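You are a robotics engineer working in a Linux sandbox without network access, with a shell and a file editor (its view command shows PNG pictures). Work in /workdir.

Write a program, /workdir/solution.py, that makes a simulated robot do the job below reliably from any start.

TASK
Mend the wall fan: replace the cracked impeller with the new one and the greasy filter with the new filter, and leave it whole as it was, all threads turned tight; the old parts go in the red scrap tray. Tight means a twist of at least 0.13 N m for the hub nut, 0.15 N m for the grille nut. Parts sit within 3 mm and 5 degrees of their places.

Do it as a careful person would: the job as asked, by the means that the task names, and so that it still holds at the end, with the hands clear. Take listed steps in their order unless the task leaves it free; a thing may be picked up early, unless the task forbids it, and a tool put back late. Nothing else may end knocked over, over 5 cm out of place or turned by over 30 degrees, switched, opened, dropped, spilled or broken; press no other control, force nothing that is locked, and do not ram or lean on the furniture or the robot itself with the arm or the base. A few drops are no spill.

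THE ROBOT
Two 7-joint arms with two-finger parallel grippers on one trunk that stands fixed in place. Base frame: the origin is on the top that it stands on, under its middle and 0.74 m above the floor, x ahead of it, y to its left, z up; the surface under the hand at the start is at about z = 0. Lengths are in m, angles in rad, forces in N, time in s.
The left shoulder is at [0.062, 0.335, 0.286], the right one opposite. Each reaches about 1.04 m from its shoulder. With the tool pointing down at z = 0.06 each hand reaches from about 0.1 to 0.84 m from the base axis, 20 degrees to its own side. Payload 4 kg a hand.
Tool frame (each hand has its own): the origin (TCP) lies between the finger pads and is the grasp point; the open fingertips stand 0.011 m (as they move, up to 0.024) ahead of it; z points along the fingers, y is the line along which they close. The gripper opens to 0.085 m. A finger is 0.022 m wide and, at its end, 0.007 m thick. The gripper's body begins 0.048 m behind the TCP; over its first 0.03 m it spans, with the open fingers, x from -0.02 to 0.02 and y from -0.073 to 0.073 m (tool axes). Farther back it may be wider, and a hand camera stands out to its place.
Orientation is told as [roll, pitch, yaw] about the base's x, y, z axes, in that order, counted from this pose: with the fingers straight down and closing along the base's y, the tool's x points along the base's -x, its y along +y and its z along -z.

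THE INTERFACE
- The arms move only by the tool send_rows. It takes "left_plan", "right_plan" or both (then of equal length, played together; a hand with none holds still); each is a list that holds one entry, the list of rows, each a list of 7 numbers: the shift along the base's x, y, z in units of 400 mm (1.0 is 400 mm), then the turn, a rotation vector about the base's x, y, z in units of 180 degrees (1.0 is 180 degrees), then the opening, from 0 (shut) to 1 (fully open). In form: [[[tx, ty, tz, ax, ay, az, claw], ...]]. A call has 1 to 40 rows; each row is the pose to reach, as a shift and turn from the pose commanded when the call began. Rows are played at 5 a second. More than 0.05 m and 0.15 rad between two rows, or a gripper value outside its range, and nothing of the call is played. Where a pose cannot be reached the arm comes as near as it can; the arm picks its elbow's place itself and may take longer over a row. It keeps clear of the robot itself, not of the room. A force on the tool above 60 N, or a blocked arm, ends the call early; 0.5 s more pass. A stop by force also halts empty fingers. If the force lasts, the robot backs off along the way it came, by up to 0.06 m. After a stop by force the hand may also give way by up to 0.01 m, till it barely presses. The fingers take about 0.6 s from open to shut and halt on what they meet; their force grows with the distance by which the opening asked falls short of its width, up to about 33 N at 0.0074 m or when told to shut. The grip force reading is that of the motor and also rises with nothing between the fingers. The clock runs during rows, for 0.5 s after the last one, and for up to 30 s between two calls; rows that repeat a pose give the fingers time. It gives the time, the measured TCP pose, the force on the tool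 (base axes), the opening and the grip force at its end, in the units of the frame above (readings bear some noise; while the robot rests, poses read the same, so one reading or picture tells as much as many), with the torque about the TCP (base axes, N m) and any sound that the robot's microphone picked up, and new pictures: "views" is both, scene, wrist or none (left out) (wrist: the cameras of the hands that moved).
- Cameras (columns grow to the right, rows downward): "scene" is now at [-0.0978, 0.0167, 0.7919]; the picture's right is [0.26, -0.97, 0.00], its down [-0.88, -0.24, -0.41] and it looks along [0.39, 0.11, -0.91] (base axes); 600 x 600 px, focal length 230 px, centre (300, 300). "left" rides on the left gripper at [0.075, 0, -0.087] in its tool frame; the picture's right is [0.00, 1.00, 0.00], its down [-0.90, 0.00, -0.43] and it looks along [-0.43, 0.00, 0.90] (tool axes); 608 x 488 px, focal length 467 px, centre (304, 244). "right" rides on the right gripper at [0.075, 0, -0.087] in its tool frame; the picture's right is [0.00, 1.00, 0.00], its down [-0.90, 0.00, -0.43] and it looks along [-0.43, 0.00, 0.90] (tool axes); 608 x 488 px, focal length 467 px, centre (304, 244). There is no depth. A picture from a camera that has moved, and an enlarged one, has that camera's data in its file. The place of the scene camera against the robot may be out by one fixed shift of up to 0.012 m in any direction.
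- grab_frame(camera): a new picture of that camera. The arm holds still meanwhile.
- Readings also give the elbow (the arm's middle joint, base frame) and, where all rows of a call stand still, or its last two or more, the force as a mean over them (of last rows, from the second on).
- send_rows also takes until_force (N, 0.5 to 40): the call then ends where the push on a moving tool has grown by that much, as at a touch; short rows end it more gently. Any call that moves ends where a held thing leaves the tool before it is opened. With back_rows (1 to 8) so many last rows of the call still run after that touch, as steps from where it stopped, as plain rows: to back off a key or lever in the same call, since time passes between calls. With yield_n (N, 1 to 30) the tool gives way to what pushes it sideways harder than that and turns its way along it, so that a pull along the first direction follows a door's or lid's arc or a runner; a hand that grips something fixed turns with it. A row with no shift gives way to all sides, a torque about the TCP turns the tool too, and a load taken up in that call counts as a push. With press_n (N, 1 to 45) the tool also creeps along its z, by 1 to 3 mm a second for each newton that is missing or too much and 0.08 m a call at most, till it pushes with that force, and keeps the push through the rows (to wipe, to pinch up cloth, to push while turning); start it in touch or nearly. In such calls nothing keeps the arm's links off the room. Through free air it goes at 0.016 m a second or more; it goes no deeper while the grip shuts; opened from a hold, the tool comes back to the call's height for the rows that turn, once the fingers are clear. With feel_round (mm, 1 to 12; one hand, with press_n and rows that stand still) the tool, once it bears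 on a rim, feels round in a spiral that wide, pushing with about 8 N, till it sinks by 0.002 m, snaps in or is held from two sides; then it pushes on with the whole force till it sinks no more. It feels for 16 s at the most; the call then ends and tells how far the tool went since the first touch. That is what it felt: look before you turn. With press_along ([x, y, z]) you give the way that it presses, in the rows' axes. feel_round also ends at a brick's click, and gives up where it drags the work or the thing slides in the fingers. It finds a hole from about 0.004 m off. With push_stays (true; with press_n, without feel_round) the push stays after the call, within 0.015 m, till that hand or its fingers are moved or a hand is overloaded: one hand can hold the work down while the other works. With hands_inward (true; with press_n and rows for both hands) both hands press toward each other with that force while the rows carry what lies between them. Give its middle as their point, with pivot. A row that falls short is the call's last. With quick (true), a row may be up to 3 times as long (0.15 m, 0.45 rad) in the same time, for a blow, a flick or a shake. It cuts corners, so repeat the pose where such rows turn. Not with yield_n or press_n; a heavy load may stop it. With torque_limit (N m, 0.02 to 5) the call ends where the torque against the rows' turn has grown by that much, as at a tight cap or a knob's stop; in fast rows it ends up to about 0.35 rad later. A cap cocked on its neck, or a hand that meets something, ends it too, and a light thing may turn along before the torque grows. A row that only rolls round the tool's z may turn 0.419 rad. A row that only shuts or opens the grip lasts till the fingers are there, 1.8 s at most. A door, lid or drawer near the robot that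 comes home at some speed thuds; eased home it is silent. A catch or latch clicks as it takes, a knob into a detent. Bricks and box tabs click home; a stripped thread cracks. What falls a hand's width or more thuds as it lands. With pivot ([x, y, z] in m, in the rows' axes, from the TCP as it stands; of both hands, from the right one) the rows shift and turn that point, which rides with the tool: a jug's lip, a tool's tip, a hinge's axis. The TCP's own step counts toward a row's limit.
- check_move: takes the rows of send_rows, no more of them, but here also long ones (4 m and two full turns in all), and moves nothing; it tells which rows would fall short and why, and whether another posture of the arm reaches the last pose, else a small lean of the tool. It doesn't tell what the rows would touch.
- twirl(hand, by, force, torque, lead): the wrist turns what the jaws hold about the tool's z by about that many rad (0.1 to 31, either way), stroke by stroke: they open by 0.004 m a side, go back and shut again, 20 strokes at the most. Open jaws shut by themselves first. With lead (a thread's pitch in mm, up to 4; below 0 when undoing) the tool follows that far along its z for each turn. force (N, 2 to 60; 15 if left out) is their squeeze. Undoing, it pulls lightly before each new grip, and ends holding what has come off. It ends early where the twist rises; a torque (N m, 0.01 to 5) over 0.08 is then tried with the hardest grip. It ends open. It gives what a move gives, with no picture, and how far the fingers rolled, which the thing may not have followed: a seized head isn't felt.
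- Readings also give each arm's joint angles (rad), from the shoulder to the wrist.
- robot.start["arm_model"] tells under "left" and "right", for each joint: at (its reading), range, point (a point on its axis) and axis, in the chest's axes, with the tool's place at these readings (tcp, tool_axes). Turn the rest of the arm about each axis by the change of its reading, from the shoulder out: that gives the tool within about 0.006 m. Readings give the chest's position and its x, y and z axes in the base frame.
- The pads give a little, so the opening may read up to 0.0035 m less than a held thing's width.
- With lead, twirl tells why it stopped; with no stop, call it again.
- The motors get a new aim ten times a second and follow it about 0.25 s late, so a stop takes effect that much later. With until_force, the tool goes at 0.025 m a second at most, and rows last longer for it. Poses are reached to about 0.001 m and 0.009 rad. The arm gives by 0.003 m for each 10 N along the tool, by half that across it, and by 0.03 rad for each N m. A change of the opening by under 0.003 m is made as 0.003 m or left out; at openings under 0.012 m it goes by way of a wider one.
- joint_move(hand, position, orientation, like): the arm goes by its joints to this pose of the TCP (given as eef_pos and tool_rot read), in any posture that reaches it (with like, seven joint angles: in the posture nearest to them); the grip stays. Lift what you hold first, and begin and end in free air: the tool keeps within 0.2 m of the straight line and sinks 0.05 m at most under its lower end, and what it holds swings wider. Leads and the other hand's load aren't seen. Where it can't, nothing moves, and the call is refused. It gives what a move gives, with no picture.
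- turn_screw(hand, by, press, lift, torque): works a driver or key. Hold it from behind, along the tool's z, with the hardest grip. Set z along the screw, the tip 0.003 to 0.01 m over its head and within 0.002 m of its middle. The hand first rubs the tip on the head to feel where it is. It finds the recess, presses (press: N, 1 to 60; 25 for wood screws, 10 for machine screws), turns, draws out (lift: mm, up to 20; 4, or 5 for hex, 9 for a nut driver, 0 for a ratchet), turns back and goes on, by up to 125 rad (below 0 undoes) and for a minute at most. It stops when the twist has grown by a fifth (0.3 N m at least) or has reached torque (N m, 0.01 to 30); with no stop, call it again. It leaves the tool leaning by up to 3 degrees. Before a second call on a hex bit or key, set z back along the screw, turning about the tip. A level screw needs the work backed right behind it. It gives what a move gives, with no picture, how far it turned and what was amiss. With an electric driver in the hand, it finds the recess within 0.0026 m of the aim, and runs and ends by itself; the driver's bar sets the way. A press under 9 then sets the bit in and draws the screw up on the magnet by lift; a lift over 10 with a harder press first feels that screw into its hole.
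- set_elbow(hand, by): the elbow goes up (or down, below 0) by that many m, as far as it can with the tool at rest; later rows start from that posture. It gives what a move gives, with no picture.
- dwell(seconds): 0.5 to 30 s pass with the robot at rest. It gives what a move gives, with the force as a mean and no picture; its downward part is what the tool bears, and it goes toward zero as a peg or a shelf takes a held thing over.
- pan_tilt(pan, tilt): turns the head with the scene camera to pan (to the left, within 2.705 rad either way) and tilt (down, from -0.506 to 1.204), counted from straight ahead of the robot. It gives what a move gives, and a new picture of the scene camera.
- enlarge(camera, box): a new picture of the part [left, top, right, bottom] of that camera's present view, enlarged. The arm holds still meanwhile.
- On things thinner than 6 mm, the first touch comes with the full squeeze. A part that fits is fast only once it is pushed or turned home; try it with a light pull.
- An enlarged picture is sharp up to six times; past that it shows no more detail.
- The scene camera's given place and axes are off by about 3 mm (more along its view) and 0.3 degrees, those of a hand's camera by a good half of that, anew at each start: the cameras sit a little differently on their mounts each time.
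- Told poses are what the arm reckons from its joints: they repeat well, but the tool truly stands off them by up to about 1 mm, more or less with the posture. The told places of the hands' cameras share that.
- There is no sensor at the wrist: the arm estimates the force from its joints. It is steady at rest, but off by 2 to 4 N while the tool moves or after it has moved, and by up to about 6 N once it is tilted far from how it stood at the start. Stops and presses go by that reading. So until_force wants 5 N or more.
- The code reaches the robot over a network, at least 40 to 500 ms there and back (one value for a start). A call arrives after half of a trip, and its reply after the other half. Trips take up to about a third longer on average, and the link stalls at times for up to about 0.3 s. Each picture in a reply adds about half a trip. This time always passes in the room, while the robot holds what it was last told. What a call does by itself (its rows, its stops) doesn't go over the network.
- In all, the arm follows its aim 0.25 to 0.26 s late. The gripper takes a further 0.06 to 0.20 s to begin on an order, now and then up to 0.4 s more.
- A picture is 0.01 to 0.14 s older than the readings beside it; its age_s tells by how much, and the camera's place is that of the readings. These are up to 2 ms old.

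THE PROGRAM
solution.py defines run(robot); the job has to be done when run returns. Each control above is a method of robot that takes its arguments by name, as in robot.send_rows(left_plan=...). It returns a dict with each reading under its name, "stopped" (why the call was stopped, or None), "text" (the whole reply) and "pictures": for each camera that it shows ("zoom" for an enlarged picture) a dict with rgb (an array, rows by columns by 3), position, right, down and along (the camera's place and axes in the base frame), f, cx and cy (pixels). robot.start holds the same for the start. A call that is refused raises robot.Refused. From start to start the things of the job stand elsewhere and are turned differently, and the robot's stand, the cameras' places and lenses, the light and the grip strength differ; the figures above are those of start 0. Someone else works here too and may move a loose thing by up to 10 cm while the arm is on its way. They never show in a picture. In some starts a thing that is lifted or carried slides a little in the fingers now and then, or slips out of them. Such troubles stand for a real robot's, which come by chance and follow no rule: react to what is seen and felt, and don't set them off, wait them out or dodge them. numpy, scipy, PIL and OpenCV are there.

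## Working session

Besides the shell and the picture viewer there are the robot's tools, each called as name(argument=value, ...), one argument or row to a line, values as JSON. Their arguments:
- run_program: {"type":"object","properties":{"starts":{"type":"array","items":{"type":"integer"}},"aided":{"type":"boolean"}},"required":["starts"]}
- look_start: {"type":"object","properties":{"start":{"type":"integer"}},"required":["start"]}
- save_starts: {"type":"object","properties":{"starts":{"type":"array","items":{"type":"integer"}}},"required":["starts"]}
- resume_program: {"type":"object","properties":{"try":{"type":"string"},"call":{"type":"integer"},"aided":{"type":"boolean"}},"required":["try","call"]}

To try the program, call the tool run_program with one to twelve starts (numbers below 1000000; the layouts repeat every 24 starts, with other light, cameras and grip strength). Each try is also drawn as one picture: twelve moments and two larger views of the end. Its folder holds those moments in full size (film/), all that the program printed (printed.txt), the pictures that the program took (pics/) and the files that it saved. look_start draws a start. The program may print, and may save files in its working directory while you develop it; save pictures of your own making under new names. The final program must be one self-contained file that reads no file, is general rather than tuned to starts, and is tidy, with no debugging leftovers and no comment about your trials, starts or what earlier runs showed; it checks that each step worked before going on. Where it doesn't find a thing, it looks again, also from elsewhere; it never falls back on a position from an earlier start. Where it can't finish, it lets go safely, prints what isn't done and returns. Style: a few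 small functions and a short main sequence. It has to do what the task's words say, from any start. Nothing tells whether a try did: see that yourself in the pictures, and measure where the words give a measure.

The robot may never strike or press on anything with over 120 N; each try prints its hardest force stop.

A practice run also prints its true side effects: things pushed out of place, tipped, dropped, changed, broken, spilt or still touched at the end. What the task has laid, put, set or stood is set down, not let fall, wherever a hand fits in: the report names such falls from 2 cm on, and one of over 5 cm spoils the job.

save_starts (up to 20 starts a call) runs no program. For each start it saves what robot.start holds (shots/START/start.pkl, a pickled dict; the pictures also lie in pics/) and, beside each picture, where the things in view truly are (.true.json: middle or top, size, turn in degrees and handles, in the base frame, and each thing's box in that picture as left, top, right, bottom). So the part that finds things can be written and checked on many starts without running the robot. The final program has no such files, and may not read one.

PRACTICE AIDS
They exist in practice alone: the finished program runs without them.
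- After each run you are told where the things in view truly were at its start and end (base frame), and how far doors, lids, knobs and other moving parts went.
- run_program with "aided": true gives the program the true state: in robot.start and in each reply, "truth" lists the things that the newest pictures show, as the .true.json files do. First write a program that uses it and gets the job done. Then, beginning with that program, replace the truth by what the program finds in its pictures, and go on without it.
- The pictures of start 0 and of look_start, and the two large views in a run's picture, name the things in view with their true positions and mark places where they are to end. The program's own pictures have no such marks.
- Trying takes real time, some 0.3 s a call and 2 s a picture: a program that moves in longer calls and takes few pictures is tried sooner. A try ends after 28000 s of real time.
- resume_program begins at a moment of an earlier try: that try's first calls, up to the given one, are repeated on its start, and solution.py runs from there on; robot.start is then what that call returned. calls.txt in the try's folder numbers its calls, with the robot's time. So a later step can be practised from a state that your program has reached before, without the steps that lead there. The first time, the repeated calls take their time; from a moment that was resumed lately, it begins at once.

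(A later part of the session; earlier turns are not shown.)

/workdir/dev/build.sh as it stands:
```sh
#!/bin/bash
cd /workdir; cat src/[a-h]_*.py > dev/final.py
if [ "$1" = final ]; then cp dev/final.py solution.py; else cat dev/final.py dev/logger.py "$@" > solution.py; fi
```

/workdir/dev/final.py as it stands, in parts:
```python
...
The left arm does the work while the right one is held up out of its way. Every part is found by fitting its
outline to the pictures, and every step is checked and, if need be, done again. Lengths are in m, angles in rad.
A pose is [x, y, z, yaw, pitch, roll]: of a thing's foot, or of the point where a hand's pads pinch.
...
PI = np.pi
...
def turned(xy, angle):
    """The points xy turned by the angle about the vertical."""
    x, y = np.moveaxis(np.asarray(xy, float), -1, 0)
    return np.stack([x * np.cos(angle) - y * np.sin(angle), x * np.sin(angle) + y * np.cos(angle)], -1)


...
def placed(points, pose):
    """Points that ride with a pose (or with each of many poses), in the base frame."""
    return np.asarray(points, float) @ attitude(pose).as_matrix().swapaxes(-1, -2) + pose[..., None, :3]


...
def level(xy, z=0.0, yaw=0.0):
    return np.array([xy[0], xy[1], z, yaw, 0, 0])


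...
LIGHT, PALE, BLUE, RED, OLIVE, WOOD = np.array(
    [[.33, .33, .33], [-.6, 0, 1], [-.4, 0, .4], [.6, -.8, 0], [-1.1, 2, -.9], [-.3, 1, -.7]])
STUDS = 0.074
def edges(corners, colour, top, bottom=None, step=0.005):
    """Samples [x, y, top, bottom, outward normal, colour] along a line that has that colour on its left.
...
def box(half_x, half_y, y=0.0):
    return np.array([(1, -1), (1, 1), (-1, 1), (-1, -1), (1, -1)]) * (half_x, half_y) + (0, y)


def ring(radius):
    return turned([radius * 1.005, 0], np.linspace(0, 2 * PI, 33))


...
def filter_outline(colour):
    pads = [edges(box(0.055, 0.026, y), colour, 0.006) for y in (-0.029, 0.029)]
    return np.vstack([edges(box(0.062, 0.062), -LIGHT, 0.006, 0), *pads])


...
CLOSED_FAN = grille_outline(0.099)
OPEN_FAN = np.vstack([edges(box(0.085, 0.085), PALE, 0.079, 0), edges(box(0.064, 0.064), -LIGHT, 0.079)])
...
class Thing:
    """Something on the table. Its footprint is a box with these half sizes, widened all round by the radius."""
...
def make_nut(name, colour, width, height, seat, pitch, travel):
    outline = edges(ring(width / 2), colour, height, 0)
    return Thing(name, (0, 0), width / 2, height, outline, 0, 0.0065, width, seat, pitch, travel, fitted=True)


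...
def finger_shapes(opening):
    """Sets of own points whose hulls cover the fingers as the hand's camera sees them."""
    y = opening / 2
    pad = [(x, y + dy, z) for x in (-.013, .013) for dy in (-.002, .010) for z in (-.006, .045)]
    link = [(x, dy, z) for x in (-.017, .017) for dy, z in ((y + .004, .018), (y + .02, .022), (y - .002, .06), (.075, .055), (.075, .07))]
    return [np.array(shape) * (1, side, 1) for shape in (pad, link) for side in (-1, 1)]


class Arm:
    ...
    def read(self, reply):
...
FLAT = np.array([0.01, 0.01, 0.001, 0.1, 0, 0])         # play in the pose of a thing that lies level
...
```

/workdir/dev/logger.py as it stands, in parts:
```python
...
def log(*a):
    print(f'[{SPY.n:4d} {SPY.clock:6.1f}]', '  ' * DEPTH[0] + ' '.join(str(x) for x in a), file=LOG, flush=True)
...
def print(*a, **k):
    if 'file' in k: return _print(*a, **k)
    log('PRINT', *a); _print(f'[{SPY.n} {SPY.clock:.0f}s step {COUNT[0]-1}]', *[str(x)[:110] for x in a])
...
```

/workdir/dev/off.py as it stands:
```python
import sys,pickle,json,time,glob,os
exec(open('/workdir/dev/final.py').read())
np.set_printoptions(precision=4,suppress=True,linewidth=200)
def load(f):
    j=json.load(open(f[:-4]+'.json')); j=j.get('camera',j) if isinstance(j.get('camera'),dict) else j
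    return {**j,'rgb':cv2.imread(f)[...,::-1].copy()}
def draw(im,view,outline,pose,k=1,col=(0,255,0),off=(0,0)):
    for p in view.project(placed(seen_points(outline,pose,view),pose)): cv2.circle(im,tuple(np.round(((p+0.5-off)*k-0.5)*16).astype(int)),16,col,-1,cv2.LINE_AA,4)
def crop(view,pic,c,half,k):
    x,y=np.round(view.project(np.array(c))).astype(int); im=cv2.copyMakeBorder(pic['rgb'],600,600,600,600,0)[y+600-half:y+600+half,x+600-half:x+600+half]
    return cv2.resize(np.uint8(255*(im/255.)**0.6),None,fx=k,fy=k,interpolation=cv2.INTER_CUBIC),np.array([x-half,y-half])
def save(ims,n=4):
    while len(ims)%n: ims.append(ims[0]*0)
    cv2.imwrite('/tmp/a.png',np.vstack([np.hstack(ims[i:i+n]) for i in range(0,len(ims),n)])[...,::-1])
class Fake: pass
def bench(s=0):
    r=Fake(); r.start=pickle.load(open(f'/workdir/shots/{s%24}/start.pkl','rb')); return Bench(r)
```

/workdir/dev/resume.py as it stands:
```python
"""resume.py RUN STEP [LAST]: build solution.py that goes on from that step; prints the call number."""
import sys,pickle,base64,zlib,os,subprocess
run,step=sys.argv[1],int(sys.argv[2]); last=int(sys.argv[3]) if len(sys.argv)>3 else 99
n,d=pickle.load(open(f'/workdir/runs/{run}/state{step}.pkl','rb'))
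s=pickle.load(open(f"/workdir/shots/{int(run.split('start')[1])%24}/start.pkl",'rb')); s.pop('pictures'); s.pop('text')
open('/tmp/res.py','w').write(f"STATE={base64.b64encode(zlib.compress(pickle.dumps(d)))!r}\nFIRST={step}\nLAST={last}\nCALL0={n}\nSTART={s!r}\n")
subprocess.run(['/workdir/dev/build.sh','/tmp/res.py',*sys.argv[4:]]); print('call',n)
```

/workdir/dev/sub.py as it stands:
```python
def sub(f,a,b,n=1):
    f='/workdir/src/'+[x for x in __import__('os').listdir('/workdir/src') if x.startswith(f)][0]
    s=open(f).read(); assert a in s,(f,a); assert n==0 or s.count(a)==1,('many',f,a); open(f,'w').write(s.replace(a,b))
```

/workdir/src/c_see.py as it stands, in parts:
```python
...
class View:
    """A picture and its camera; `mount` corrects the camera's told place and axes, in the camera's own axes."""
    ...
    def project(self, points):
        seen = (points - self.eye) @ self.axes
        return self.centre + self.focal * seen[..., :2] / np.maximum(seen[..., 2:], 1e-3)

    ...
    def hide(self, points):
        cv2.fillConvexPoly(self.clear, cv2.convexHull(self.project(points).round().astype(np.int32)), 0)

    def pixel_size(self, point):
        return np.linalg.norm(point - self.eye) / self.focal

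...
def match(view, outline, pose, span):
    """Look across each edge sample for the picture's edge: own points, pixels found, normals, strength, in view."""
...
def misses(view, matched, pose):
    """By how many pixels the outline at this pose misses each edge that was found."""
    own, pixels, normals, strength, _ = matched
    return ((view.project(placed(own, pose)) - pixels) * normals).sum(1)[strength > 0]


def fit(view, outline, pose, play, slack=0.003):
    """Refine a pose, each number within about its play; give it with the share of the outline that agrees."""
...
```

```bash
cd /workdir; cat > /tmp/t.py <<'E'
exec(open('/workdir/dev/off.py').read())
ims=[]
for s in (0,6,15,13,20,22):
    n,d=pickle.load(open(f'runs/019_start{s}/state3.pkl','rb')); fs=sorted(glob.glob(f'runs/019_start{s}/pics/*left.png'))
    for f in fs[10:12]:
        pic=load(f); v=View(pic,d['rest']['mount']); fan,q=fit(v,CLOSED_FAN,d['things'][0][0],FLAT*(1,1,0,1,1,1))
        nut=level(fan[:2]+turned([-STUDS,0],fan[3]),0.099,0)
        res=[]
        for r in (0.0125,0.0128,0.0131,0.0135):
          for top,bot in ((0.016,0),(0.015,0.001),(0.014,0.002)):
            o=edges(ring(r),-0.7*LIGHT,top,bot); p,q=fit(v,o,nut,FLAT*(1,1,0,0,0,0)); m=match(v,o,p,3); res.append((round(np.median(abs(misses(v,m,p))),2),r,top,round(q,2),np.round((p-nut)[:2]*1000,1).tolist()))
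        print(s,sorted(res)[:2])
        im,off=crop(v,pic,nut[:3]+[0,0,0.008],75,2); draw(im,v,edges(ring(0.0135),LIGHT,0.016,0),nut,2,off=off); ims.append(im)
save(ims,6)
E
python3 /tmp/t.py | sed 's/np.float64//g'
```

```text
0 [((0.41), 0.0135, 0.014, (0.94), [1.1, -0.1]), ((0.42), 0.0135, 0.016, (0.58), [0.0, -0.1])]
0 [((0.52), 0.0135, 0.016, (0.6), [-0.2, -0.0]), ((0.73), 0.0131, 0.014, (0.86), [1.9, -0.3])]
6 [((0.43), 0.0131, 0.014, (0.88), [0.8, -0.1]), ((0.45), 0.0128, 0.015, (0.78), [0.8, -0.1])]
6 [((0.66), 0.0125, 0.014, (0.61), [1.2, 1.0]), ((0.76), 0.0128, 0.014, (0.67), [1.3, 0.5])]
15 [((0.38), 0.0135, 0.016, (0.53), [1.9, 0.4]), ((0.39), 0.0131, 0.014, (0.94), [0.9, 0.1])]
15 [((0.55), 0.0131, 0.016, (0.56), [2.6, 0.7]), ((0.73), 0.0125, 0.014, (0.61), [1.9, -0.6])]
13 [((0.49), 0.0131, 0.014, (0.81), [0.6, 0.6]), ((0.53), 0.0135, 0.014, (0.88), [0.6, 0.7])]
13 [((0.86), 0.0125, 0.014, (0.53), [0.1, 1.7]), ((0.88), 0.0135, 0.016, (0.56), [2.3, 2.5])]
20 [((0.4), 0.0131, 0.014, (0.91), [0.9, 0.0]), ((0.46), 0.0131, 0.015, (0.94), [0.9, 0.0])]
20 [((0.49), 0.0128, 0.014, (0.62), [1.4, -0.6]), ((0.66), 0.0135, 0.016, (0.53), [3.1, -0.6])]
22 [((0.44), 0.0131, 0.014, (0.91), [0.6, 1.0]), ((0.45), 0.0131, 0.015, (0.84), [0.5, 0.9])]
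22 [((0.56), 0.0135, 0.016, (0.61), [-0.1, -0.5]), ((0.62), 0.0135, 0.015, (0.72), [0.3, 0.3])]
```

View /tmp/a.png

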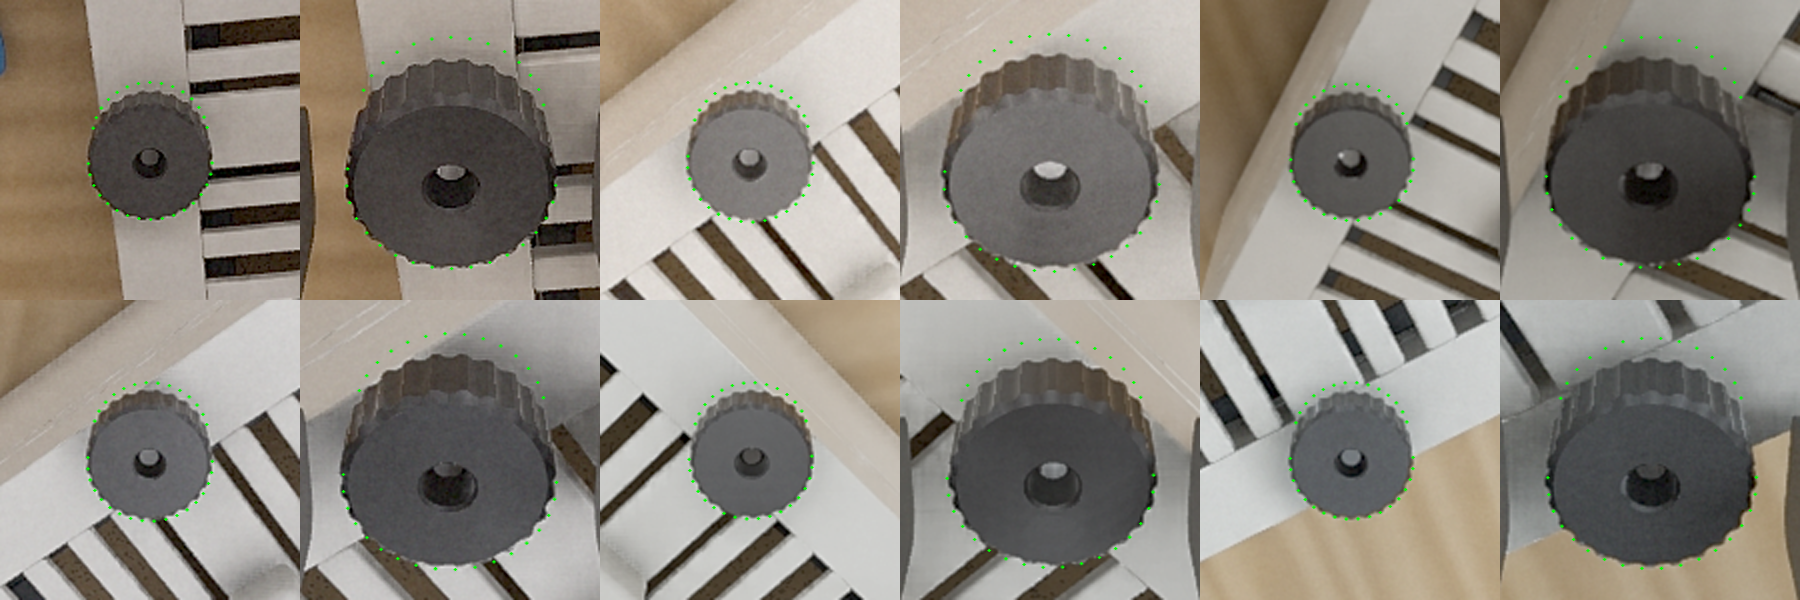

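```bash
cd /workdir; cat > /tmp/t.py <<'E'
exec(open('/workdir/dev/off.py').read())
data=[]
for s in (0,6,15,13,20,22):
    n,d=pickle.load(open(f'runs/019_start{s}/state3.pkl','rb')); fs=sorted(glob.glob(f'runs/019_start{s}/pics/*left.png'))
    for f in fs[10:12]:
        pic=load(f); v=View(pic,d['rest']['mount']); fan,q=fit(v,CLOSED_FAN,d['things'][0][0],FLAT*(1,1,0,1,1,1))
        data.append((v,level(fan[:2]+turned([-STUDS,0],fan[3]),0.099,0)))
res=[]
for r in (0.0129,0.0131,0.0133):
  for top in (0.015,0.0155,0.016):
    for bot in (0.003,0.004,0.005,0.006):
        o=edges(ring(r),-0.7*LIGHT,top,bot); res.append((round(float(np.mean([np.mean(np.minimum(abs(misses(v,match(v,o,n,4),n)),2)) for v,n in data])),3),r,top,bot))
print(sorted(res)[:4]); _,r,top,bot=min(res); o=edges(ring(r),-0.7*LIGHT,top,bot)
for v,n in data:
    p,q=fit(v,o,n,FLAT*(1,1,1,0,0,0)); p2,q2=fit(v,o,n,FLAT*(1,1,4,0,0,0)); print(np.round((p-n)[:3]*1000,1),round(q,2),np.round((p2-n)[:3]*1000,1))
ims=[]
for f in ['010_start11/h1','010_start11/h2','012_start11/s0','012_start11/s1','016_start11/nf','012_start11/i1']:
    rep=pickle.load(open(f'runs/{f}.pkl','rb')); pic=list(rep['pictures'].values())[0]; v=View(pic)
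    for t in rep['truth']:
        if t['name']=='hub nut':
            n=level(t['centre'],t['centre'][2]-0.009); im,off=crop(v,pic,t['centre'],75,2); draw(im,v,edges(ring(0.013),LIGHT,0.018,0),n,2,off=off); ims.append(im); print(f,t['centre'],t['size'])
save(ims,len(ims))
E
python3 /tmp/t.py | sed 's/np.float64//g'
```

```text
[(0.701, 0.0133, 0.0155, 0.006), (0.749, 0.0133, 0.016, 0.006), (0.777, 0.0131, 0.016, 0.005), (0.782, 0.0133, 0.0155, 0.005)]
[ 0.  -0.   0.7] 0.97 [-0.5  0.   1.9]
[-0.2 -0.   0.7] 0.97 [-0.4  0.   1. ]
[-0.2 -0.2  0.3] 0.97 [-0.4 -0.3  0.7]
[-0.5 -0.2  0.5] 0.91 [-0.7 -0.2  0.6]
[-0.  -0.3  0.1] 0.97 [-0.1 -0.3  0.4]
[-0.1 -0.3  0.1] 0.9 [-0.1 -0.3  0.1]
[-0.1 -0.4  0.3] 0.96 [-0.2 -0.7  1. ]
[-0.1 -0.5  0.4] 0.94 [-0.1 -0.6  0.6]
[-0.1  0.3  0.2] 0.94 [-0.3  0.4  0.8]
[-0.2  0.4  0.3] 0.92 [-0.3  0.4  0.6]
[ 0.1 -0.   0.4] 1.0 [ 0.  -0.4  1.2]
[ 0.1 -0.3  0.4] 0.94 [ 0.1 -0.4  0.6]
010_start11/h1 [0.317, 0.283, 0.061] [0.026, 0.026, 0.018]
010_start11/h2 [0.317, 0.283, 0.061] [0.026, 0.026, 0.018]
012_start11/s0 [0.239, 0.089, 0.009] [0.026, 0.026, 0.018]
012_start11/s1 [0.239, 0.089, 0.009] [0.026, 0.026, 0.018]
012_start11/i1 [0.239, 0.089, 0.009] [0.026, 0.026, 0.018]
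```

View /tmp/a.png

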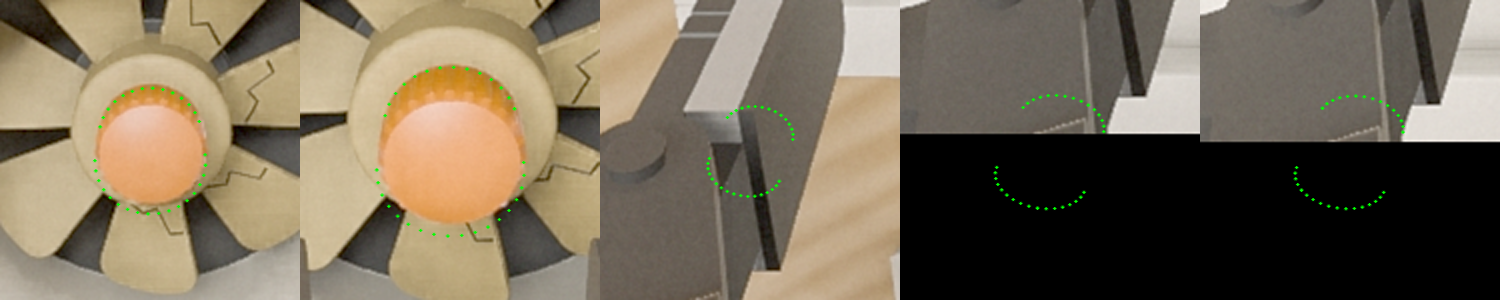

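```bash
cd /workdir; python3 - <<'E'
import sys; sys.path.insert(0,'dev')
from sub import sub
sub('b',"""def make_nut(name, colour, width, height, seat, pitch, travel):
    outline = edges(ring(width / 2), colour, height, 0)
    return Thing(name, (0, 0), width / 2, height, outline, 0, 0.0065, width, seat, pitch, travel, fitted=True)
""","""def make_grille_nut(x):
    outline = edges(ring(0.0133), -0.7 * LIGHT, 0.016, 0.006)
    return Thing('grille nut', (0, 0), 0.0135, 0.016, outline, 0, 0.0065, 0.027, (x, 0.099), 0.001, 0.0061, fitted=True)


def make_hub_nut():
    outline = edges(ring(0.0128), RED, 0.0145, 0)
    return Thing('hub nut', (0, 0), 0.013, 0.018, outline, 0, 0.0065, 0.026, (0, 0.052), 0.00125, 0.0068, fitted=True)
""")
sub('e',"""        self.nuts = [make_nut('grille nut', -0.7 * LIGHT, 0.027, 0.016, (x, 0.099), 0.001, 0.0061) for x in (-STUDS, STUDS)]
        self.hub_nut = make_nut('hub nut', RED, 0.026, 0.018, (0, 0.052), 0.00125, 0.0068)
""","""        self.nuts, self.hub_nut = [make_grille_nut(-STUDS), make_grille_nut(STUDS)], make_hub_nut()
""")
sub('h',"""    for _ in range(6):
        try:
            step(""","""    for _ in range(TRIES):
        try:
            step(""")
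sub('h',"""# ---------------------------------------------------------------- the steps
""","""# ---------------------------------------------------------------- the steps

TRIES = 6

""")
E
echo "TRIES=2" > /tmp/few.py; python3 dev/resume.py 019_start0 3 99 /tmp/few.py
```

```text
call 28
```

resume_program(
  try="019_start0",
  call=28,
  aided=true,
)

```text
start 0: the program ran to its end; ended at 508 s after 169 calls; force stops 0; side effects: none; picture: runs/020_start0/film.png
truly, at the start (base frame, m): fan housing middle [0.141, 0.17, 0.055], turned -90.0 degrees; new impeller middle [0.252, -0.064, 0.012], turned -11.0 degrees; new filter middle [0.376, -0.226, 0.011], turned 70.0 degrees; fan grille middle [0.141, 0.17, 0.097], turned -90.0 degrees; grille nut middle [0.141, 0.244, 0.107], turned -90.0 degrees; grille nut middle [0.14, 0.096, 0.107], turned -90.0 degrees; greasy filter middle [0.141, 0.17, 0.083], turned -90.0 degrees; red scrap tray top [0.26, 0.44, 0.004], turned -90.0 degrees; red scrap tray middle [0.26, 0.44, 0.013], turned -90.0 degrees; leaflet middle [0.545, 0.185, 0.133], turned -89.0 degrees
truly, at the end (base frame, m): fan housing middle [0.258, 0.109, 0.055], turned -90.0 degrees; new impeller middle [0.252, -0.064, 0.012], turned -11.0 degrees; new filter middle [0.376, -0.226, 0.011], turned 70.0 degrees; fan grille middle [0.482, 0.535, 0.018], turned 0.0 degrees; grille nut middle [0.243, -0.223, 0.008], turned 64.0 degrees; grille nut middle [0.382, -0.086, 0.008], turned -98.0 degrees; greasy filter middle [0.258, 0.109, 0.083], turned -90.0 degrees; red scrap tray top [0.26, 0.44, 0.004], turned -90.0 degrees
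[159 417s step 6] Trouble: the greasy filter is nowhere to be seen
[193 499s step 6] Trouble: the greasy filter is nowhere to be seen
[197 508s step 7] Not done: scrap the greasy filter; take off the hub nut; scrap the cracked impeller; fit the new impeller; tig
```

```bash
cd /workdir; sed -n '/===== 3/,/===== 4/p' runs/020_start0/log.txt | cut -c1-190 | sed 's/ el \[[^]]*\]//; s/  */ /g' ; sed -n '/===== 5/,$p' runs/020_start0/log.txt | grep " < " | head -24 | cut -c1-170| sed 's/  */ /g'
```

```text
[ 28 61.9] ===== 3 take_off grille nut
[ 28 61.9] > unscrew grille nut
[ 28 61.9] > approach grille nut 
[ 28 61.9] > travel (257.1 35.6 195.5 | -6.394 0.000 0.000) 0.06
[ 29 64.2] . send_ left_=3 (258.3 36.1 215.8 | -0.106 0.002 0.002) f [0.4, -0.2, -0.3] tz -0.08 w 0.0605 
[ 29 64.2] > find grille nut
[ 30 64.2] < spot fan z0.000 r0.194 [0.92, 0.44, 0.55, 0.51] (256.9 109.7 0.1 | 1.565 0.000 0.000) ERR (-0.1 0.7 0.1) yaw -0.3 tilt 0 0.6s
[ 30 64.2] < spot grille nut z0.099 r0.006 [0.97] (256.5 35.6 99.4 | 1.565 0.000 0.000) ERR (-0.5 0.6 0.4) yaw -0.0 tilt 0 0.0s
[ 31 66.6] . send_ left_=1 (256.2 35.7 215.6 | -0.115 -0.002 -0.005) f [2.5, -0.7, -1.2] tz -0.08 w 0.0403 
[ 32 67.6] . send_ left_=1 (257.0 35.9 215.6 | -0.115 0.002 0.002) f [2.2, -0.2, -0.6] tz -0.04 w 0.0403 
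[ 33 71.9] . send_ left_=18 until=7 (256.0 36.0 125.5 | -0.104 0.002 0.003) f [0.2, -1.4, 0.5] tz -0.08 w 0.0403 
[ 33 71.9] < lower goal (256.5 35.6 105.9 | -6.395 0.000 0.000) height -0.4 0.0s
[ 34 71.9] < spot grille nut z0.099 r0.005 [0.94] (256.8 35.7 99.0 | 1.565 0.000 0.000) ERR (-0.2 0.7 -0.0) yaw -0.0 tilt 0 0.0s
[ 35 73.1] . send_ left_=1 (256.8 35.2 125.6 | -0.115 -0.002 -0.005) f [-0.7, -0.4, 0.7] tz -0.14 w 0.0403 
[ 36 78.8] . send_ left_=13 (256.6 35.2 126.5 | -1.897 -0.005 -0.005) f [0.2, 0.4, 0.8] tz -0.11 w 0.0269 
[ 37 83.4] . send_ left_=13 (256.7 35.1 126.3 | -0.117 -0.002 -0.007) f [-0.6, -1.7, -1.2] tz -0.16 w 0.0396 
[ 38 84.3] . send_ left_=1 (257.0 35.5 125.7 | -0.106 0.002 0.004) f [0.2, 0.4, -0.7] tz -0.28 w 0.0396 
[ 39 88.8] . send_ left_=13 (256.2 35.7 126.4 | -1.889 -0.009 0.005) f [0.8, -0.4, 0.9] tz -0.17 w 0.0269 
[ 40 93.4] . send_ left_=13 (257.0 35.6 126.5 | -0.120 0.004 0.003) f [0.2, -0.4, -1.9] tz -0.32 w 0.0391 
[ 41 94.3] . send_ left_=1 (257.1 35.6 127.5 | -0.106 -0.001 -0.003) f [-0.5, 0.5, -1.4] tz -0.31 w 0.0391 
[ 42 98.7] . send_ left_=13 (256.1 35.0 128.0 | -1.885 -0.009 0.000) f [-0.6, 0.1, -0.9] tz -0.1 w 0.0269 
[ 43 103.1] . send_ left_=13 (256.6 34.9 128.4 | -0.119 -0.009 -0.003) f [0.6, -2.1, -1.1] tz -0.08 w 0.0389 
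[ 44 104.1] . send_ left_=1 (256.6 36.3 126.7 | -0.107 0.002 0.005) f [0.5, -1.2, 0.0] tz -0.05 w 0.0389 
[ 45 108.5] . send_ left_=13 (255.4 36.0 127.3 | -1.888 0.000 0.004) f [-1.3, -2.4, -0.6] tz -0.1 w 0.0264 
[ 46 113.1] . send_ left_=13 (257.4 36.1 127.7 | -0.119 0.005 -0.002) f [1.7, -0.7, 0.3] tz -0.11 w 0.0391 
[ 47 114.0] . send_ left_=1 (255.9 35.9 128.2 | -0.106 -0.003 0.005) f [0.7, 0.9, -0.1] tz -0.13 w 0.0391 
[ 48 118.7] . send_ left_=13 (255.2 35.5 129.3 | -1.887 -0.007 0.007) f [-2.5, -0.4, -0.8] tz -0.24 w 0.0269 
[ 49 123.2] . send_ left_=13 (256.1 35.5 129.6 | -0.120 0.000 0.002) f [2.2, -0.5, -0.3] tz -0.18 w 0.0396 
[ 50 124.1] . send_ left_=1 (256.1 35.7 128.5 | -0.107 -0.002 0.005) f [1.8, -2.0, -0.1] tz -0.24 w 0.0396 
[ 51 128.8] . send_ left_=13 (256.7 35.2 129.2 | -1.883 -0.009 0.007) f [0.6, -3.2, -1.2] tz -0.05 w 0.0264 
[ 52 133.3] . send_ left_=13 (256.6 36.1 130.1 | -0.119 -0.002 0.003) f [1.2, -1.0, -0.4] tz -0.2 w 0.0391 
[ 53 134.2] . send_ left_=1 (256.7 36.0 128.8 | -0.110 -0.002 0.004) f [1.1, 0.4, -0.1] tz -0.17 w 0.0391 
[ 54 138.8] . send_ left_=13 (255.7 35.5 129.2 | -1.885 -0.004 0.001) f [0.5, 0.8, -0.3] tz -0.21 w 0.0269 
[ 55 143.5] . send_ left_=13 (256.5 35.0 129.7 | -0.124 0.002 -0.005) f [0.1, -0.8, -1.9] tz -0.16 w 0.0396 
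[ 56 144.4] . send_ left_=1 (256.8 36.0 130.8 | -0.106 -0.007 0.005) f [0.5, -2.5, -0.8] tz -0.24 w 0.0396 
[ 57 149.0] . send_ left_=13 (256.9 34.5 131.5 | -1.888 -0.005 0.011) f [-0.2, -2.1, 0.4] tz -0.06 w 0.0264 
[ 58 170.5] . twirl hand=left by=-31 force=20 lead=-1.0 (257.0 36.2 137.5 | -2.233 -0.002 0.010) f [0.4, -0.8, -1.1] tz -0.12 w 0.0269 fingers rolled: -2.793 | stroke
[ 58 170.5] > take_hold grille nut
[ 59 171.5] . send_ left_=1 (257.0 36.2 137.4 | -2.233 0.000 0.010) f [0.4, -0.8, -1.1] tz -0.11 w 0.0269 
[ 60 171.5] < measure_hold grille nut [1.0, 1.0] (257.0 35.7 110.7 | 1.565 0.000 0.000) ERR (0.0 0.7 -0.3) yaw -0.0 tilt 1 off (0.4 0.1 -6.7) 0.0s
[ 60 171.5] > lift 
[ 61 173.2] . send_ left_=3 until=20 (256.8 35.8 149.4 | -2.233 -0.002 0.010) f [-0.1, -1.0, -1.2] tz -0.02 w 0.0269 
[ 61 173.2] > set_down 
[ 61 173.2] > travel (382.5 -84.7 21.7 | -3.427 0.000 0.010)
[ 62 174.3] . send_ left_=1 (256.3 36.1 167.2 | -2.234 -0.002 0.010) f [0.1, -1.4, -1.2] tz -0.22 w 0.0269 
[ 63 177.6] . send_ left_=12 (383.0 -84.8 92.1 | 2.859 -0.002 0.010) f [-1.1, -1.5, -1.1] tz -0.04 w 0.0269 
[ 64 177.6] < measure_hold grille nut [0.8, 0.8] (382.2 -84.3 65.5 | 0.374 0.000 0.000) ERR (0.2 0.7 -0.5) yaw -0.0 tilt 0 off (0.8 -0.5 -6.6) 0.0s
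[ 65 178.9] . send_ left_=1 (383.1 -84.7 92.2 | 2.861 -0.002 0.010) f [-1.1, -1.4, -1.1] tz -0.03 w 0.0269 
[ 66 183.5] . send_ left_=20 until=7 (383.2 -86.1 26.8 | 2.852 -0.002 0.010) f [-0.1, -0.4, -0.7] tz -0.06 w 0.0269 stopped in row 19 (left hand): the force on the to
[ 66 183.5] < lower goal (382.8 -85.4 6.6 | -3.427 -0.002 0.010) height 0.2 0.0s
[ 66 183.5] > release 
[ 67 184.6] . send_ left_=1 (383.2 -86.0 26.8 | 2.852 -0.002 0.010) f [0.0, -0.5, -1.0] tz -0.07 w 0.0403 
[ 68 186.3] . send_ left_=5 (382.5 -85.2 116.9 | 2.850 0.000 0.010) f [1.1, -1.7, -1.9] tz -0.16 w 0.0403 
[ 68 186.3] > find grille nut
[ 69 186.3] < spot grille nut z0.000 r0.120 [0.8, 0.27, 0.0, 0.0] (383.5 -85.6 1.5 | 0.367 0.000 0.000) ERR (1.5 0.4 1.5) yaw -0.0 tilt 0 0.1s
[ 69 186.3] ===== 4 take_off grille nut
[ 112 313.7] < spot fan z0.000 r0.120 [1.0, 0.35, 0.34, 0.22] (257.8 109.5 -0.3 | 1.565 0.000 0.000) ERR (-0.2 0.5 -0.3) yaw -0.3 tilt 0 0.6s
[ 112 313.7] < spot grille z0.079 r0.006 [1.0] (257.8 109.5 78.7 | 1.565 0.000 0.000) ERR (-0.2 0.5 -0.3) yaw -0.3 tilt 0 0.2s
[ 115 321.9] < lower goal (257.8 109.5 104.7 | -4.718 0.000 0.000) height -0.1 0.0s
[ 116 321.9] < spot grille z0.079 r0.005 [0.89] (257.6 109.7 79.2 | 1.565 0.000 0.000) ERR (-0.4 0.7 0.2) yaw -0.3 tilt 0 0.2s
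[ 118 323.7] < measure_hold grille [0.9, 0.89] (258.0 109.6 79.0 | 1.565 0.003 -0.001) ERR (0.0 0.7 0.0) yaw -0.3 tilt 0 off (-0.6 -0.1 -25.7) 0.0s
[ 122 334.3] < measure_hold grille [0.93, 0.93] (482.5 536.3 15.4 | 3.139 0.003 -0.002) ERR (0.5 0.3 0.4) yaw -0.1 tilt 0 off (-1.2 -0.5 -25.4) 0.1s
[ 124 338.2] < lower goal (481.1 534.7 25.5 | -3.144 -0.010 -0.002) height 0.1 0.0s
[ 127 341.9] < spot grille z0.000 r0.120 [0.99, 0.28, 0.3, 0.25] (482.4 535.3 -0.1 | 3.149 0.000 0.000) ERR (0.4 0.3 -0.1) yaw 0.4 tilt 0 0.5s
[ 129 346.2] < spot scrap tray z0.000 r0.120 [0.97, 0.63, 0.59, 0.6] (260.0 440.0 -0.3 | 1.572 0.000 0.000) ERR (0.0 0.0 -0.8) yaw 0.1 tilt 0 0.2s
[ 131 351.1] < spot fan z0.000 r0.120 [0.99, 0.65, 0.36, 0.45] (257.5 109.7 -0.7 | 1.566 0.000 0.000) ERR (-0.5 0.7 -0.7) yaw -0.3 tilt 0 0.5s
[ 131 351.1] < spot greasy filter z0.072 r0.006 [0.52] None 0.2s
[ 133 357.1] < spot fan z0.000 r0.250 [0.9, 0.51, 0.31, 0.53] (257.4 109.4 -0.8 | 1.564 0.000 0.000) ERR (-0.6 0.4 -0.8) yaw -0.4 tilt 0 0.7s
[ 133 357.1] < spot greasy filter z0.072 r0.006 [0.53] None 0.2s
[ 135 363.4] < spot fan z0.000 r0.250 [1.0, 0.5, 0.45, 0.41] (257.6 109.9 -0.7 | 3.136 0.000 0.000) ERR (-0.4 0.9 -0.7) yaw 89.7 tilt 0 0.7s
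[ 135 363.4] < spot greasy filter z0.072 r0.006 [0.5] None 0.2s
[ 137 367.8] < spot fan z0.000 r0.250 [1.0, 0.46, 0.43, 0.48] (257.9 109.7 -0.9 | 3.136 0.000 0.000) ERR (-0.1 0.7 -0.9) yaw 89.7 tilt 0 0.7s
[ 137 367.8] < spot greasy filter z0.072 r0.006 [0.57] None 0.2s
[ 139 371.0] < spot fan z0.000 r0.250 [0.98, 0.36, 0.31, 0.54] (257.6 109.0 -0.6 | 4.705 0.000 0.000) ERR (-0.4 0.0 -0.6) yaw -0.4 tilt 0 0.7s
[ 139 371.0] < spot greasy filter z0.072 r0.006 [0.64] None 0.2s
[ 141 375.4] < spot fan z0.000 r0.250 [0.96, 0.37, 0.35, 0.28] (257.0 110.1 -1.6 | 4.705 0.000 0.000) ERR (-1.0 1.1 -1.6) yaw -0.4 tilt 0 0.8s
[ 141 375.4] < spot greasy filter z0.072 r0.006 [0.49] None 0.2s
[ 143 380.3] < spot fan z0.000 r0.250 [0.17, 0.15, 0.27, 0.11] None 0.8s
[ 143 380.3] < spot greasy filter z0.072 r0.006 [0.17] None 0.2s
[ 145 385.1] < spot fan z0.000 r0.250 [0.12, 0.3, 0.31, 0.12] None 0.8s
```

```bash
cd /workdir; cat >> dev/off.py <<'E'
def frames(run):
    out=[]; f=open(f'/workdir/runs/{run}/frames.pkl','rb'); pics={}
    for j in sorted(glob.glob(f'/workdir/runs/{run}/pics/*.json')): pics.setdefault(tuple(json.load(open(j))['position']),[]).append(j[:-5]+'.png')
    while True:
        try: r=pickle.load(f)
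        except EOFError: return {r['n']:r for r in out}
        c=pics.get(tuple(r['position'][0]),[None]); r['file']=c.pop(0) if len(c)>1 else c[0]; r['run']=run; out.append(r)
def view_of(r):
    pic=load(r['file']); v=View(pic,r['mount'] if r['cam']==['left'] else np.zeros(6))
    if r['cam']==['left']:
        for shape in finger_shapes(r['width']): v.hide(placed(shape,r['pose']))
    return pic,v
NAMES={'fan':'fan housing','grille':'fan grille','scrap tray':'red scrap tray'}
def true_poses(r,th):
    half={'fan':0.055,'grille':0.018,'scrap tray':0.0125,'leaflet':0.1325}.get(th.name,th.height/2)
    return [level(t['centre'],t['centre'][2]-half,np.radians(t['yaw']+90*(th.name=='leaflet'))) for t in r['truth'] or [] if t['name']==NAMES.get(th.name,th.name) and 'centre' in t]
def overlay(r,th,pose,outline=None):
    pic,v=view_of(r); im=np.uint8(255*(pic['rgb']/255.)**0.7); im[v.clear==0]//=2; o=th.outline if outline is None else outline
    m=match(v,o,pose,3); px=v.project(placed(m[0],pose)); d=abs(((px-m[1])*m[2]).sum(1))
    for p,s,dd,c in zip(px,m[3],d,m[4]):
        cv2.circle(im,tuple(np.round(p*16).astype(int)),24,(90,90,255) if not c else (255,0,0) if s==0 else (255,0,255) if dd>max(1.2,0.0006/v.pixel_size(pose[:3])) else (0,255,0) if s>0.7 else (255,255,0),-1,cv2.LINE_AA,4)
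    return im
E
cat > /tmp/t.py <<'E'
exec(open('/workdir/dev/off.py').read())
F=frames('020_start0'); b=bench(); ims=[]
for n in (131,133):
    r=F[n]; ims.append(overlay(r,b.old_filter,true_poses(r,b.old_filter)[0])); ims.append(load(r['file'])['rgb'])
save(ims,2)
E
python3 /tmp/t.py
```

```text
(no output)
```

View /tmp/a.png

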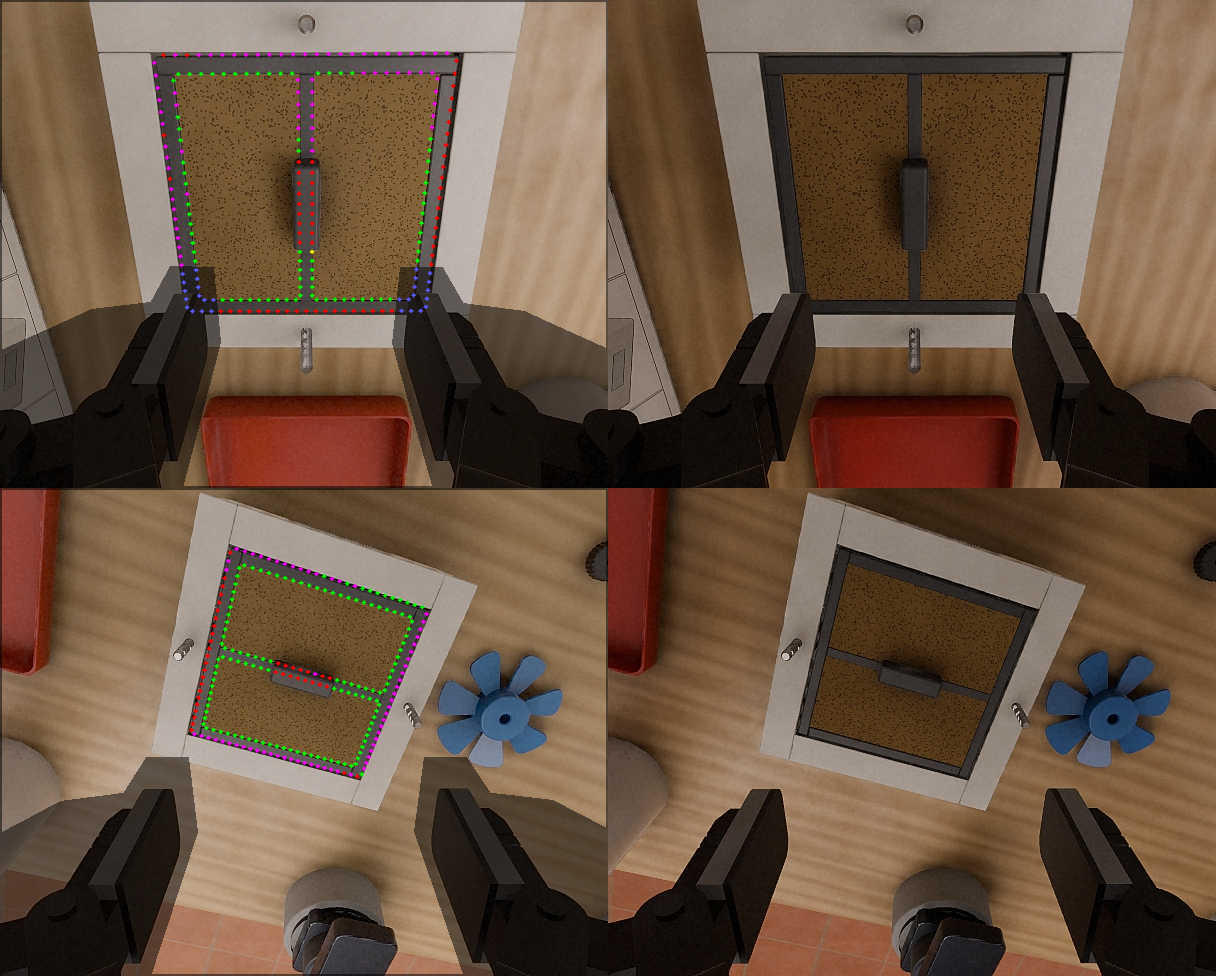

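```bash
cd /workdir; python3 - <<'E'
import sys; sys.path.insert(0,'dev')
from sub import sub
sub('b',"""    pads = [edges(box(0.055, 0.026, y), colour, 0.006) for y in (-0.029, 0.029)]
    return np.vstack([edges(box(0.062, 0.062), -LIGHT, 0.006, 0), *pads])
""","""    pads = np.vstack([edges(box(0.055, 0.026, y), colour, 0.006) for y in (-0.029, 0.029)])
    return pads[np.linalg.norm(pads[:, :2], axis=1) > 0.028]
""")
sub('b',"""    return Thing(name, (0.062, 0.062), 0, 0.021, filter_outline(colour), PI, 0.012, 0.012, (0, 0.072), fitted=fitted)
""","""    return Thing(name, (0.062, 0.062), 0, 0.021, filter_outline(colour), PI, 0.012, 0.012, (0, 0.072), fitted=fitted)
""")
sub('e',"""        self.fan.outline = CLOSED_FAN if self.grille.fitted else OPEN_FAN
""","""        self.fan.outline, self.fan.period = (CLOSED_FAN, PI) if self.grille.fitted else (OPEN_FAN, PI / 2)
""")
E
dev/build.sh; python3 dev/t_survey.py 0 1 2 3 5 6 8 13 15 20 22 | sed 's/.*\(filter [^|]*\).*/\1/' | tr '\n' ' '; cat > /tmp/t.py <<'E'
exec(open('/workdir/dev/off.py').read())
F=frames('020_start0'); b=bench(); ims=[]
for n in (131,133,135,137,139,141):
    r=F[n]; t=true_poses(r,b.old_filter)[0]; p,q=fit(view_of(r)[1],b.old_filter.outline,t,FLAT); print((p-t)*1000,q)
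E
python3 /tmp/t.py
```

```text
filter [-6 -1] q1.00  filter [8 0] q1.00  filter [-2  7] q1.00  filter [ 7 -2] q1.00  filter [ 0 -4] q1.00  filter [ 1 -7] q1.00  filter [-3  8] q1.00  filter [2 5] q1.00  filter [-11  -6] q1.00  filter [-12   0] q1.00  filter [-3 -2] q1.00  [-0.4092  0.3613 -0.2755 -4.7665  0.      0.    ] 0.9875292932545697
[-0.1281  0.4252  0.189  -6.2669  0.      0.    ] 0.9997760301509513
[-0.5511  0.531   0.1283 -5.4296  0.      0.    ] 1.0
[ 0.072   0.2907 -0.0281 -4.8287  0.      0.    ] 0.9993118171583968
[ 0.0905  0.0594  0.0563 -7.0898  0.      0.    ] 1.0
[-0.2688  0.1115 -0.6689 -8.5277  0.      0.    ] 0.9689952299759552
```

```bash
cd /workdir; python3 dev/resume.py 020_start0 6 99 /tmp/few.py
cat > dev/show.sh <<'E'
#!/bin/bash
# show.sh RUN FROMSTEP [TOSTEP] : results and troubles only
f=/workdir/runs/$1/log.txt; to=$(( ${3:-98} + 1 ))
sed -n "/===== $2 /,/===== $to /p" $f | grep -E "${PAT:- < | ! |=====|PRINT|REFUSED|twirl|stopped|heard|reach|Error|File}" | sed 's/ el \[[^]]*\]//; s/  */ /g; s/stopped in row \([0-9]*\) (left hand): the force on the tool changed.*/touch \1/; s/ 0.000 0.000)/)/g; s/ [0-9.]*s$//' | cut -c1-${W:-170}
E
chmod +x dev/show.sh
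```

```text
call 127
```

```bash
cd /workdir; head -3 runs/020_start0/calls.txt; grep -n "341\.\|342\." runs/020_start0/calls.txt
```

```text
1 3.3 s send_rows
2 4.4 s send_rows
3 8.8 s send_rows
126:126 341.9 s send_rows
127:127 342.2 s grab_frame
```

resume_program(
  try="020_start0",
  call=127,
  aided=true,
)

```text
start 0: the program ran to its end; ended at 437 s after 43 calls; force stops 0; side effects: none; picture: runs/021_start0/film.png
truly, at the start (base frame, m): fan housing middle [0.141, 0.17, 0.055], turned -90.0 degrees; new impeller middle [0.252, -0.064, 0.012], turned -11.0 degrees; new filter middle [0.376, -0.226, 0.011], turned 70.0 degrees; fan grille middle [0.141, 0.17, 0.097], turned -90.0 degrees; grille nut middle [0.141, 0.244, 0.107], turned -90.0 degrees; grille nut middle [0.14, 0.096, 0.107], turned -90.0 degrees; greasy filter middle [0.141, 0.17, 0.083], turned -90.0 degrees; red scrap tray top [0.26, 0.44, 0.004], turned -90.0 degrees; red scrap tray middle [0.26, 0.44, 0.013], turned -90.0 degrees; leaflet middle [0.545, 0.185, 0.133], turned -89.0 degrees
truly, at the end (base frame, m): fan housing middle [0.259, 0.111, 0.055], turned -91.0 degrees; new impeller middle [0.252, -0.064, 0.012], turned -11.0 degrees; new filter middle [0.376, -0.226, 0.011], turned 70.0 degrees; fan grille middle [0.483, 0.535, 0.018], turned 0.0 degrees; hub nut middle [0.259, 0.111, 0.063], turned 30.0 degrees; grille nut middle [0.243, -0.223, 0.008], turned 64.0 degrees; grille nut middle [0.382, -0.086, 0.008], turned -98.0 degrees; cracked impeller middle [0.259, 0.11, 0.04], turned -91.0 degrees; greasy filter middle [0.26, 0.504, 0.015], turned 0.0 degrees; red scrap tray top [0.26, 0.44, 0.004], turned -90.0 degrees
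[156 402s step 7] Trouble: the arm fell short of a pose
[166 427s step 7] Trouble: the arm fell short of a pose
[170 437s step 8] Not done: take off the hub nut; scrap the cracked impeller; fit the new impeller; tighten the hub nut; fit the
```

```bash
cd /workdir; dev/show.sh 021_start0 6 | head -70
```

```text
[ 127 341.7] ===== 6 scrap greasy filter
[ 129 345.3] < spot scrap tray z0.000 r0.120 [0.97, 0.63, 0.6, 0.59] (260.0 439.8 -0.4 | 1.572) ERR (0.0 -0.2 -0.9) yaw 0.1 tilt 0
[ 131 350.2] < spot fan z0.000 r0.120 [0.99, 0.65, 0.36, 0.43] (257.8 109.8 -0.7 | 1.566) ERR (-0.2 0.8 -0.7) yaw -0.3 tilt 0
[ 131 350.2] < spot greasy filter z0.072 r0.006 [0.98] (257.8 109.4 72.3 | 1.566) ERR (-0.2 0.4 -0.2) yaw -0.3 tilt 0
[ 134 358.6] < lower goal (257.8 109.4 84.3 | -4.717) height 0.0
[ 135 358.6] < spot greasy filter z0.072 r0.005 [0.92] (257.7 109.7 72.3 | 1.564) ERR (-0.3 0.7 -0.2) yaw -0.4 tilt 0
[ 137 360.4] < measure_hold greasy filter [0.94, 0.94] (257.5 109.6 72.3 | 1.564 0.003 -0.001) ERR (0.5 0.7 -0.2) yaw -0.4 tilt 0 off (0.5 -0.5 -12.1)
[ 141 369.3] < measure_hold greasy filter [0.99, 0.99] (260.7 503.4 49.4 | 3.152 -0.006 0.004) ERR (-0.2 0.4 0.9) yaw 0.6 tilt 0 off (0.2 0.1 -11.9)
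[ 143 374.2] . send_ left_=16 until=7 (259.7 503.9 36.2 | 3.140 0.002 -0.003) f [0.0, -1.5, -0.5] tz -0.1 w 0.012 touch 15
[ 143 374.2] < lower goal (260.1 503.8 15.9 | -3.142 0.003 0.001) height 0.3
[ 146 377.1] < spot greasy filter z0.004 r0.120 [1.0, 0.38, 0.38, 0.37] (259.9 504.3 4.5 | 3.143) ERR (-0.1 0.3 -0.0) yaw 0.1 tilt 0
[ 148 380.2] < spot scrap tray z0.000 r0.120 [0.97, 0.76, 0.61, 0.34] (259.5 440.4 -0.7 | 1.572) ERR (-0.5 0.4 -1.2) yaw 0.1 tilt 0
[ 148 380.2] ===== 7 take_off hub nut
[ 150 387.6] < spot fan z0.000 r0.120 [0.97, 0.72, 0.51, 0.46] (257.9 109.8 -0.5 | 1.565) ERR (-0.1 0.8 -0.5) yaw -0.4 tilt 0
[ 150 387.6] < spot hub nut z0.052 r0.006 [1.0] (257.5 109.8 51.6 | 1.565) ERR (-0.5 0.8 -0.4) yaw 0.0 tilt 0
[ 153 395.1] < lower goal (257.5 109.8 58.5 | -6.257) height 0.3
[ 154 395.1] < spot hub nut z0.052 r0.005 [0.86] (258.1 110.1 51.8 | 1.565) ERR (0.1 1.1 -0.2) yaw 0.0 tilt 0
[ 156 402.1] . send_ left_=13 (257.9 110.2 79.9 | -2.056 -0.009 0.000) f [-2.1, -4.6, -6.3] tz -0.16 w 0.0259 left hand out of reach, approached as far as the arm can: ro
[ 156 402.1] ! unscrew Trouble('the arm fell short of a pose')
[ 156 402.1] PRINT Trouble: the arm fell short of a pose
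[ 160 412.5] < spot fan z0.000 r0.120 [0.97, 0.75, 0.51, 0.47] (258.4 110.5 -0.4 | 1.565) ERR (0.4 0.5 -0.4) yaw -0.4 tilt 0
[ 160 412.5] < spot hub nut z0.052 r0.006 [1.0] (258.2 110.5 52.0 | 1.565) ERR (0.2 0.5 -1.0) yaw 0.0 tilt 0
[ 163 419.9] < lower goal (258.2 110.5 58.5 | -6.253) height 0.5
[ 164 419.9] < spot hub nut z0.052 r0.005 [0.8] (258.6 110.5 52.6 | 1.565) ERR (0.6 0.5 -0.4) yaw 0.0 tilt 0
[ 166 426.8] . send_ left_=13 (258.4 110.2 78.9 | -2.041 -0.010 -0.002) f [-2.9, -2.5, -3.9] tz -0.11 w 0.0257 left hand out of reach, approached as far as the arm can: r
[ 166 426.8] ! unscrew Trouble('the arm fell short of a pose')
[ 166 426.8] PRINT Trouble: the arm fell short of a pose
[ 168 429.7] ===== 8 stand_aside
[ 170 436.7] PRINT Not done: take off the hub nut; scrap the cracked impeller; fit the new impeller; tighten the hub nut; fit the new filter; fit the grille; tighten the 
```

```bash
cd /workdir; grep -E "^\[ (149|15[1-6]|16[1-6]) " runs/021_start0/log.txt | grep "\. s" | sed 's/  */ /g' | cut -c1-330
```

```text
[ 149 387.6] . send_ left_=29 (257.8 110.3 168.0 | 0.029 0.002 0.000) f [0.8, 0.8, 0.3] tz -0.12 w 0.0595 el [0.22 0.35 0.67] 
[ 151 389.7] . send_ left_=1 (257.3 109.5 167.9 | 0.031 0.002 -0.002) f [0.3, 0.7, 0.3] tz -0.17 w 0.0396 el [0.22 0.35 0.67] 
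[ 152 390.6] . send_ left_=1 (258.2 109.5 168.0 | 0.022 0.002 -0.002) f [-1.1, 0.7, 0.9] tz -0.12 w 0.0396 el [0.22 0.35 0.67] 
[ 153 395.1] . send_ left_=18 until=7 (256.9 109.9 78.8 | 0.022 -0.007 0.000) f [0.2, 0.0, 0.3] tz -0.09 w 0.0396 el [0.38 0.34 0.55] 
[ 155 396.4] . send_ left_=1 (257.9 110.4 79.0 | 0.033 0.000 -0.002) f [-0.6, -1.4, -0.4] tz -0.06 w 0.0396 el [0.38 0.35 0.55] 
[ 156 402.1] . send_ left_=13 (257.9 110.2 79.9 | -2.056 -0.009 0.000) f [-2.1, -4.6, -6.3] tz -0.16 w 0.0259 el [0.36 0.34 0.58] left hand out of reach, approached as far as the arm can: row 13 (row 13: joint 1, 7 at its end (1 is at the shoulder); short by 0.001 m and 0.314 rad)
[ 161 414.6] . send_ left_=1 (258.5 110.3 168.6 | 0.026 -0.002 -0.002) f [-0.8, 1.2, -1.5] tz -0.21 w 0.0389 el [0.44 0.36 0.46] 
[ 162 415.6] . send_ left_=1 (257.6 110.1 168.5 | 0.037 0.000 0.007) f [-0.9, -0.8, -1.7] tz -0.19 w 0.0389 el [0.44 0.36 0.46] 
[ 163 419.9] . send_ left_=18 until=7 (257.9 111.2 79.0 | 0.026 0.005 -0.003) f [1.3, -0.4, 0.7] tz -0.1 w 0.0389 el [0.46 0.35 0.41] 
[ 165 421.2] . send_ left_=1 (259.2 110.2 78.0 | 0.036 -0.004 0.000) f [-0.1, -0.5, 0.7] tz -0.28 w 0.0389 el [0.46 0.35 0.42] 
[ 166 426.8] . send_ left_=13 (258.4 110.2 78.9 | -2.041 -0.010 -0.002) f [-2.9, -2.5, -3.9] tz -0.11 w 0.0257 el [0.36 0.34 0.58] left hand out of reach, approached as far as the arm can: row 13 (row 13: joint 1, 7 at its end (1 is at the shoulder); short by 0.001 m and 0.297 rad)
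```

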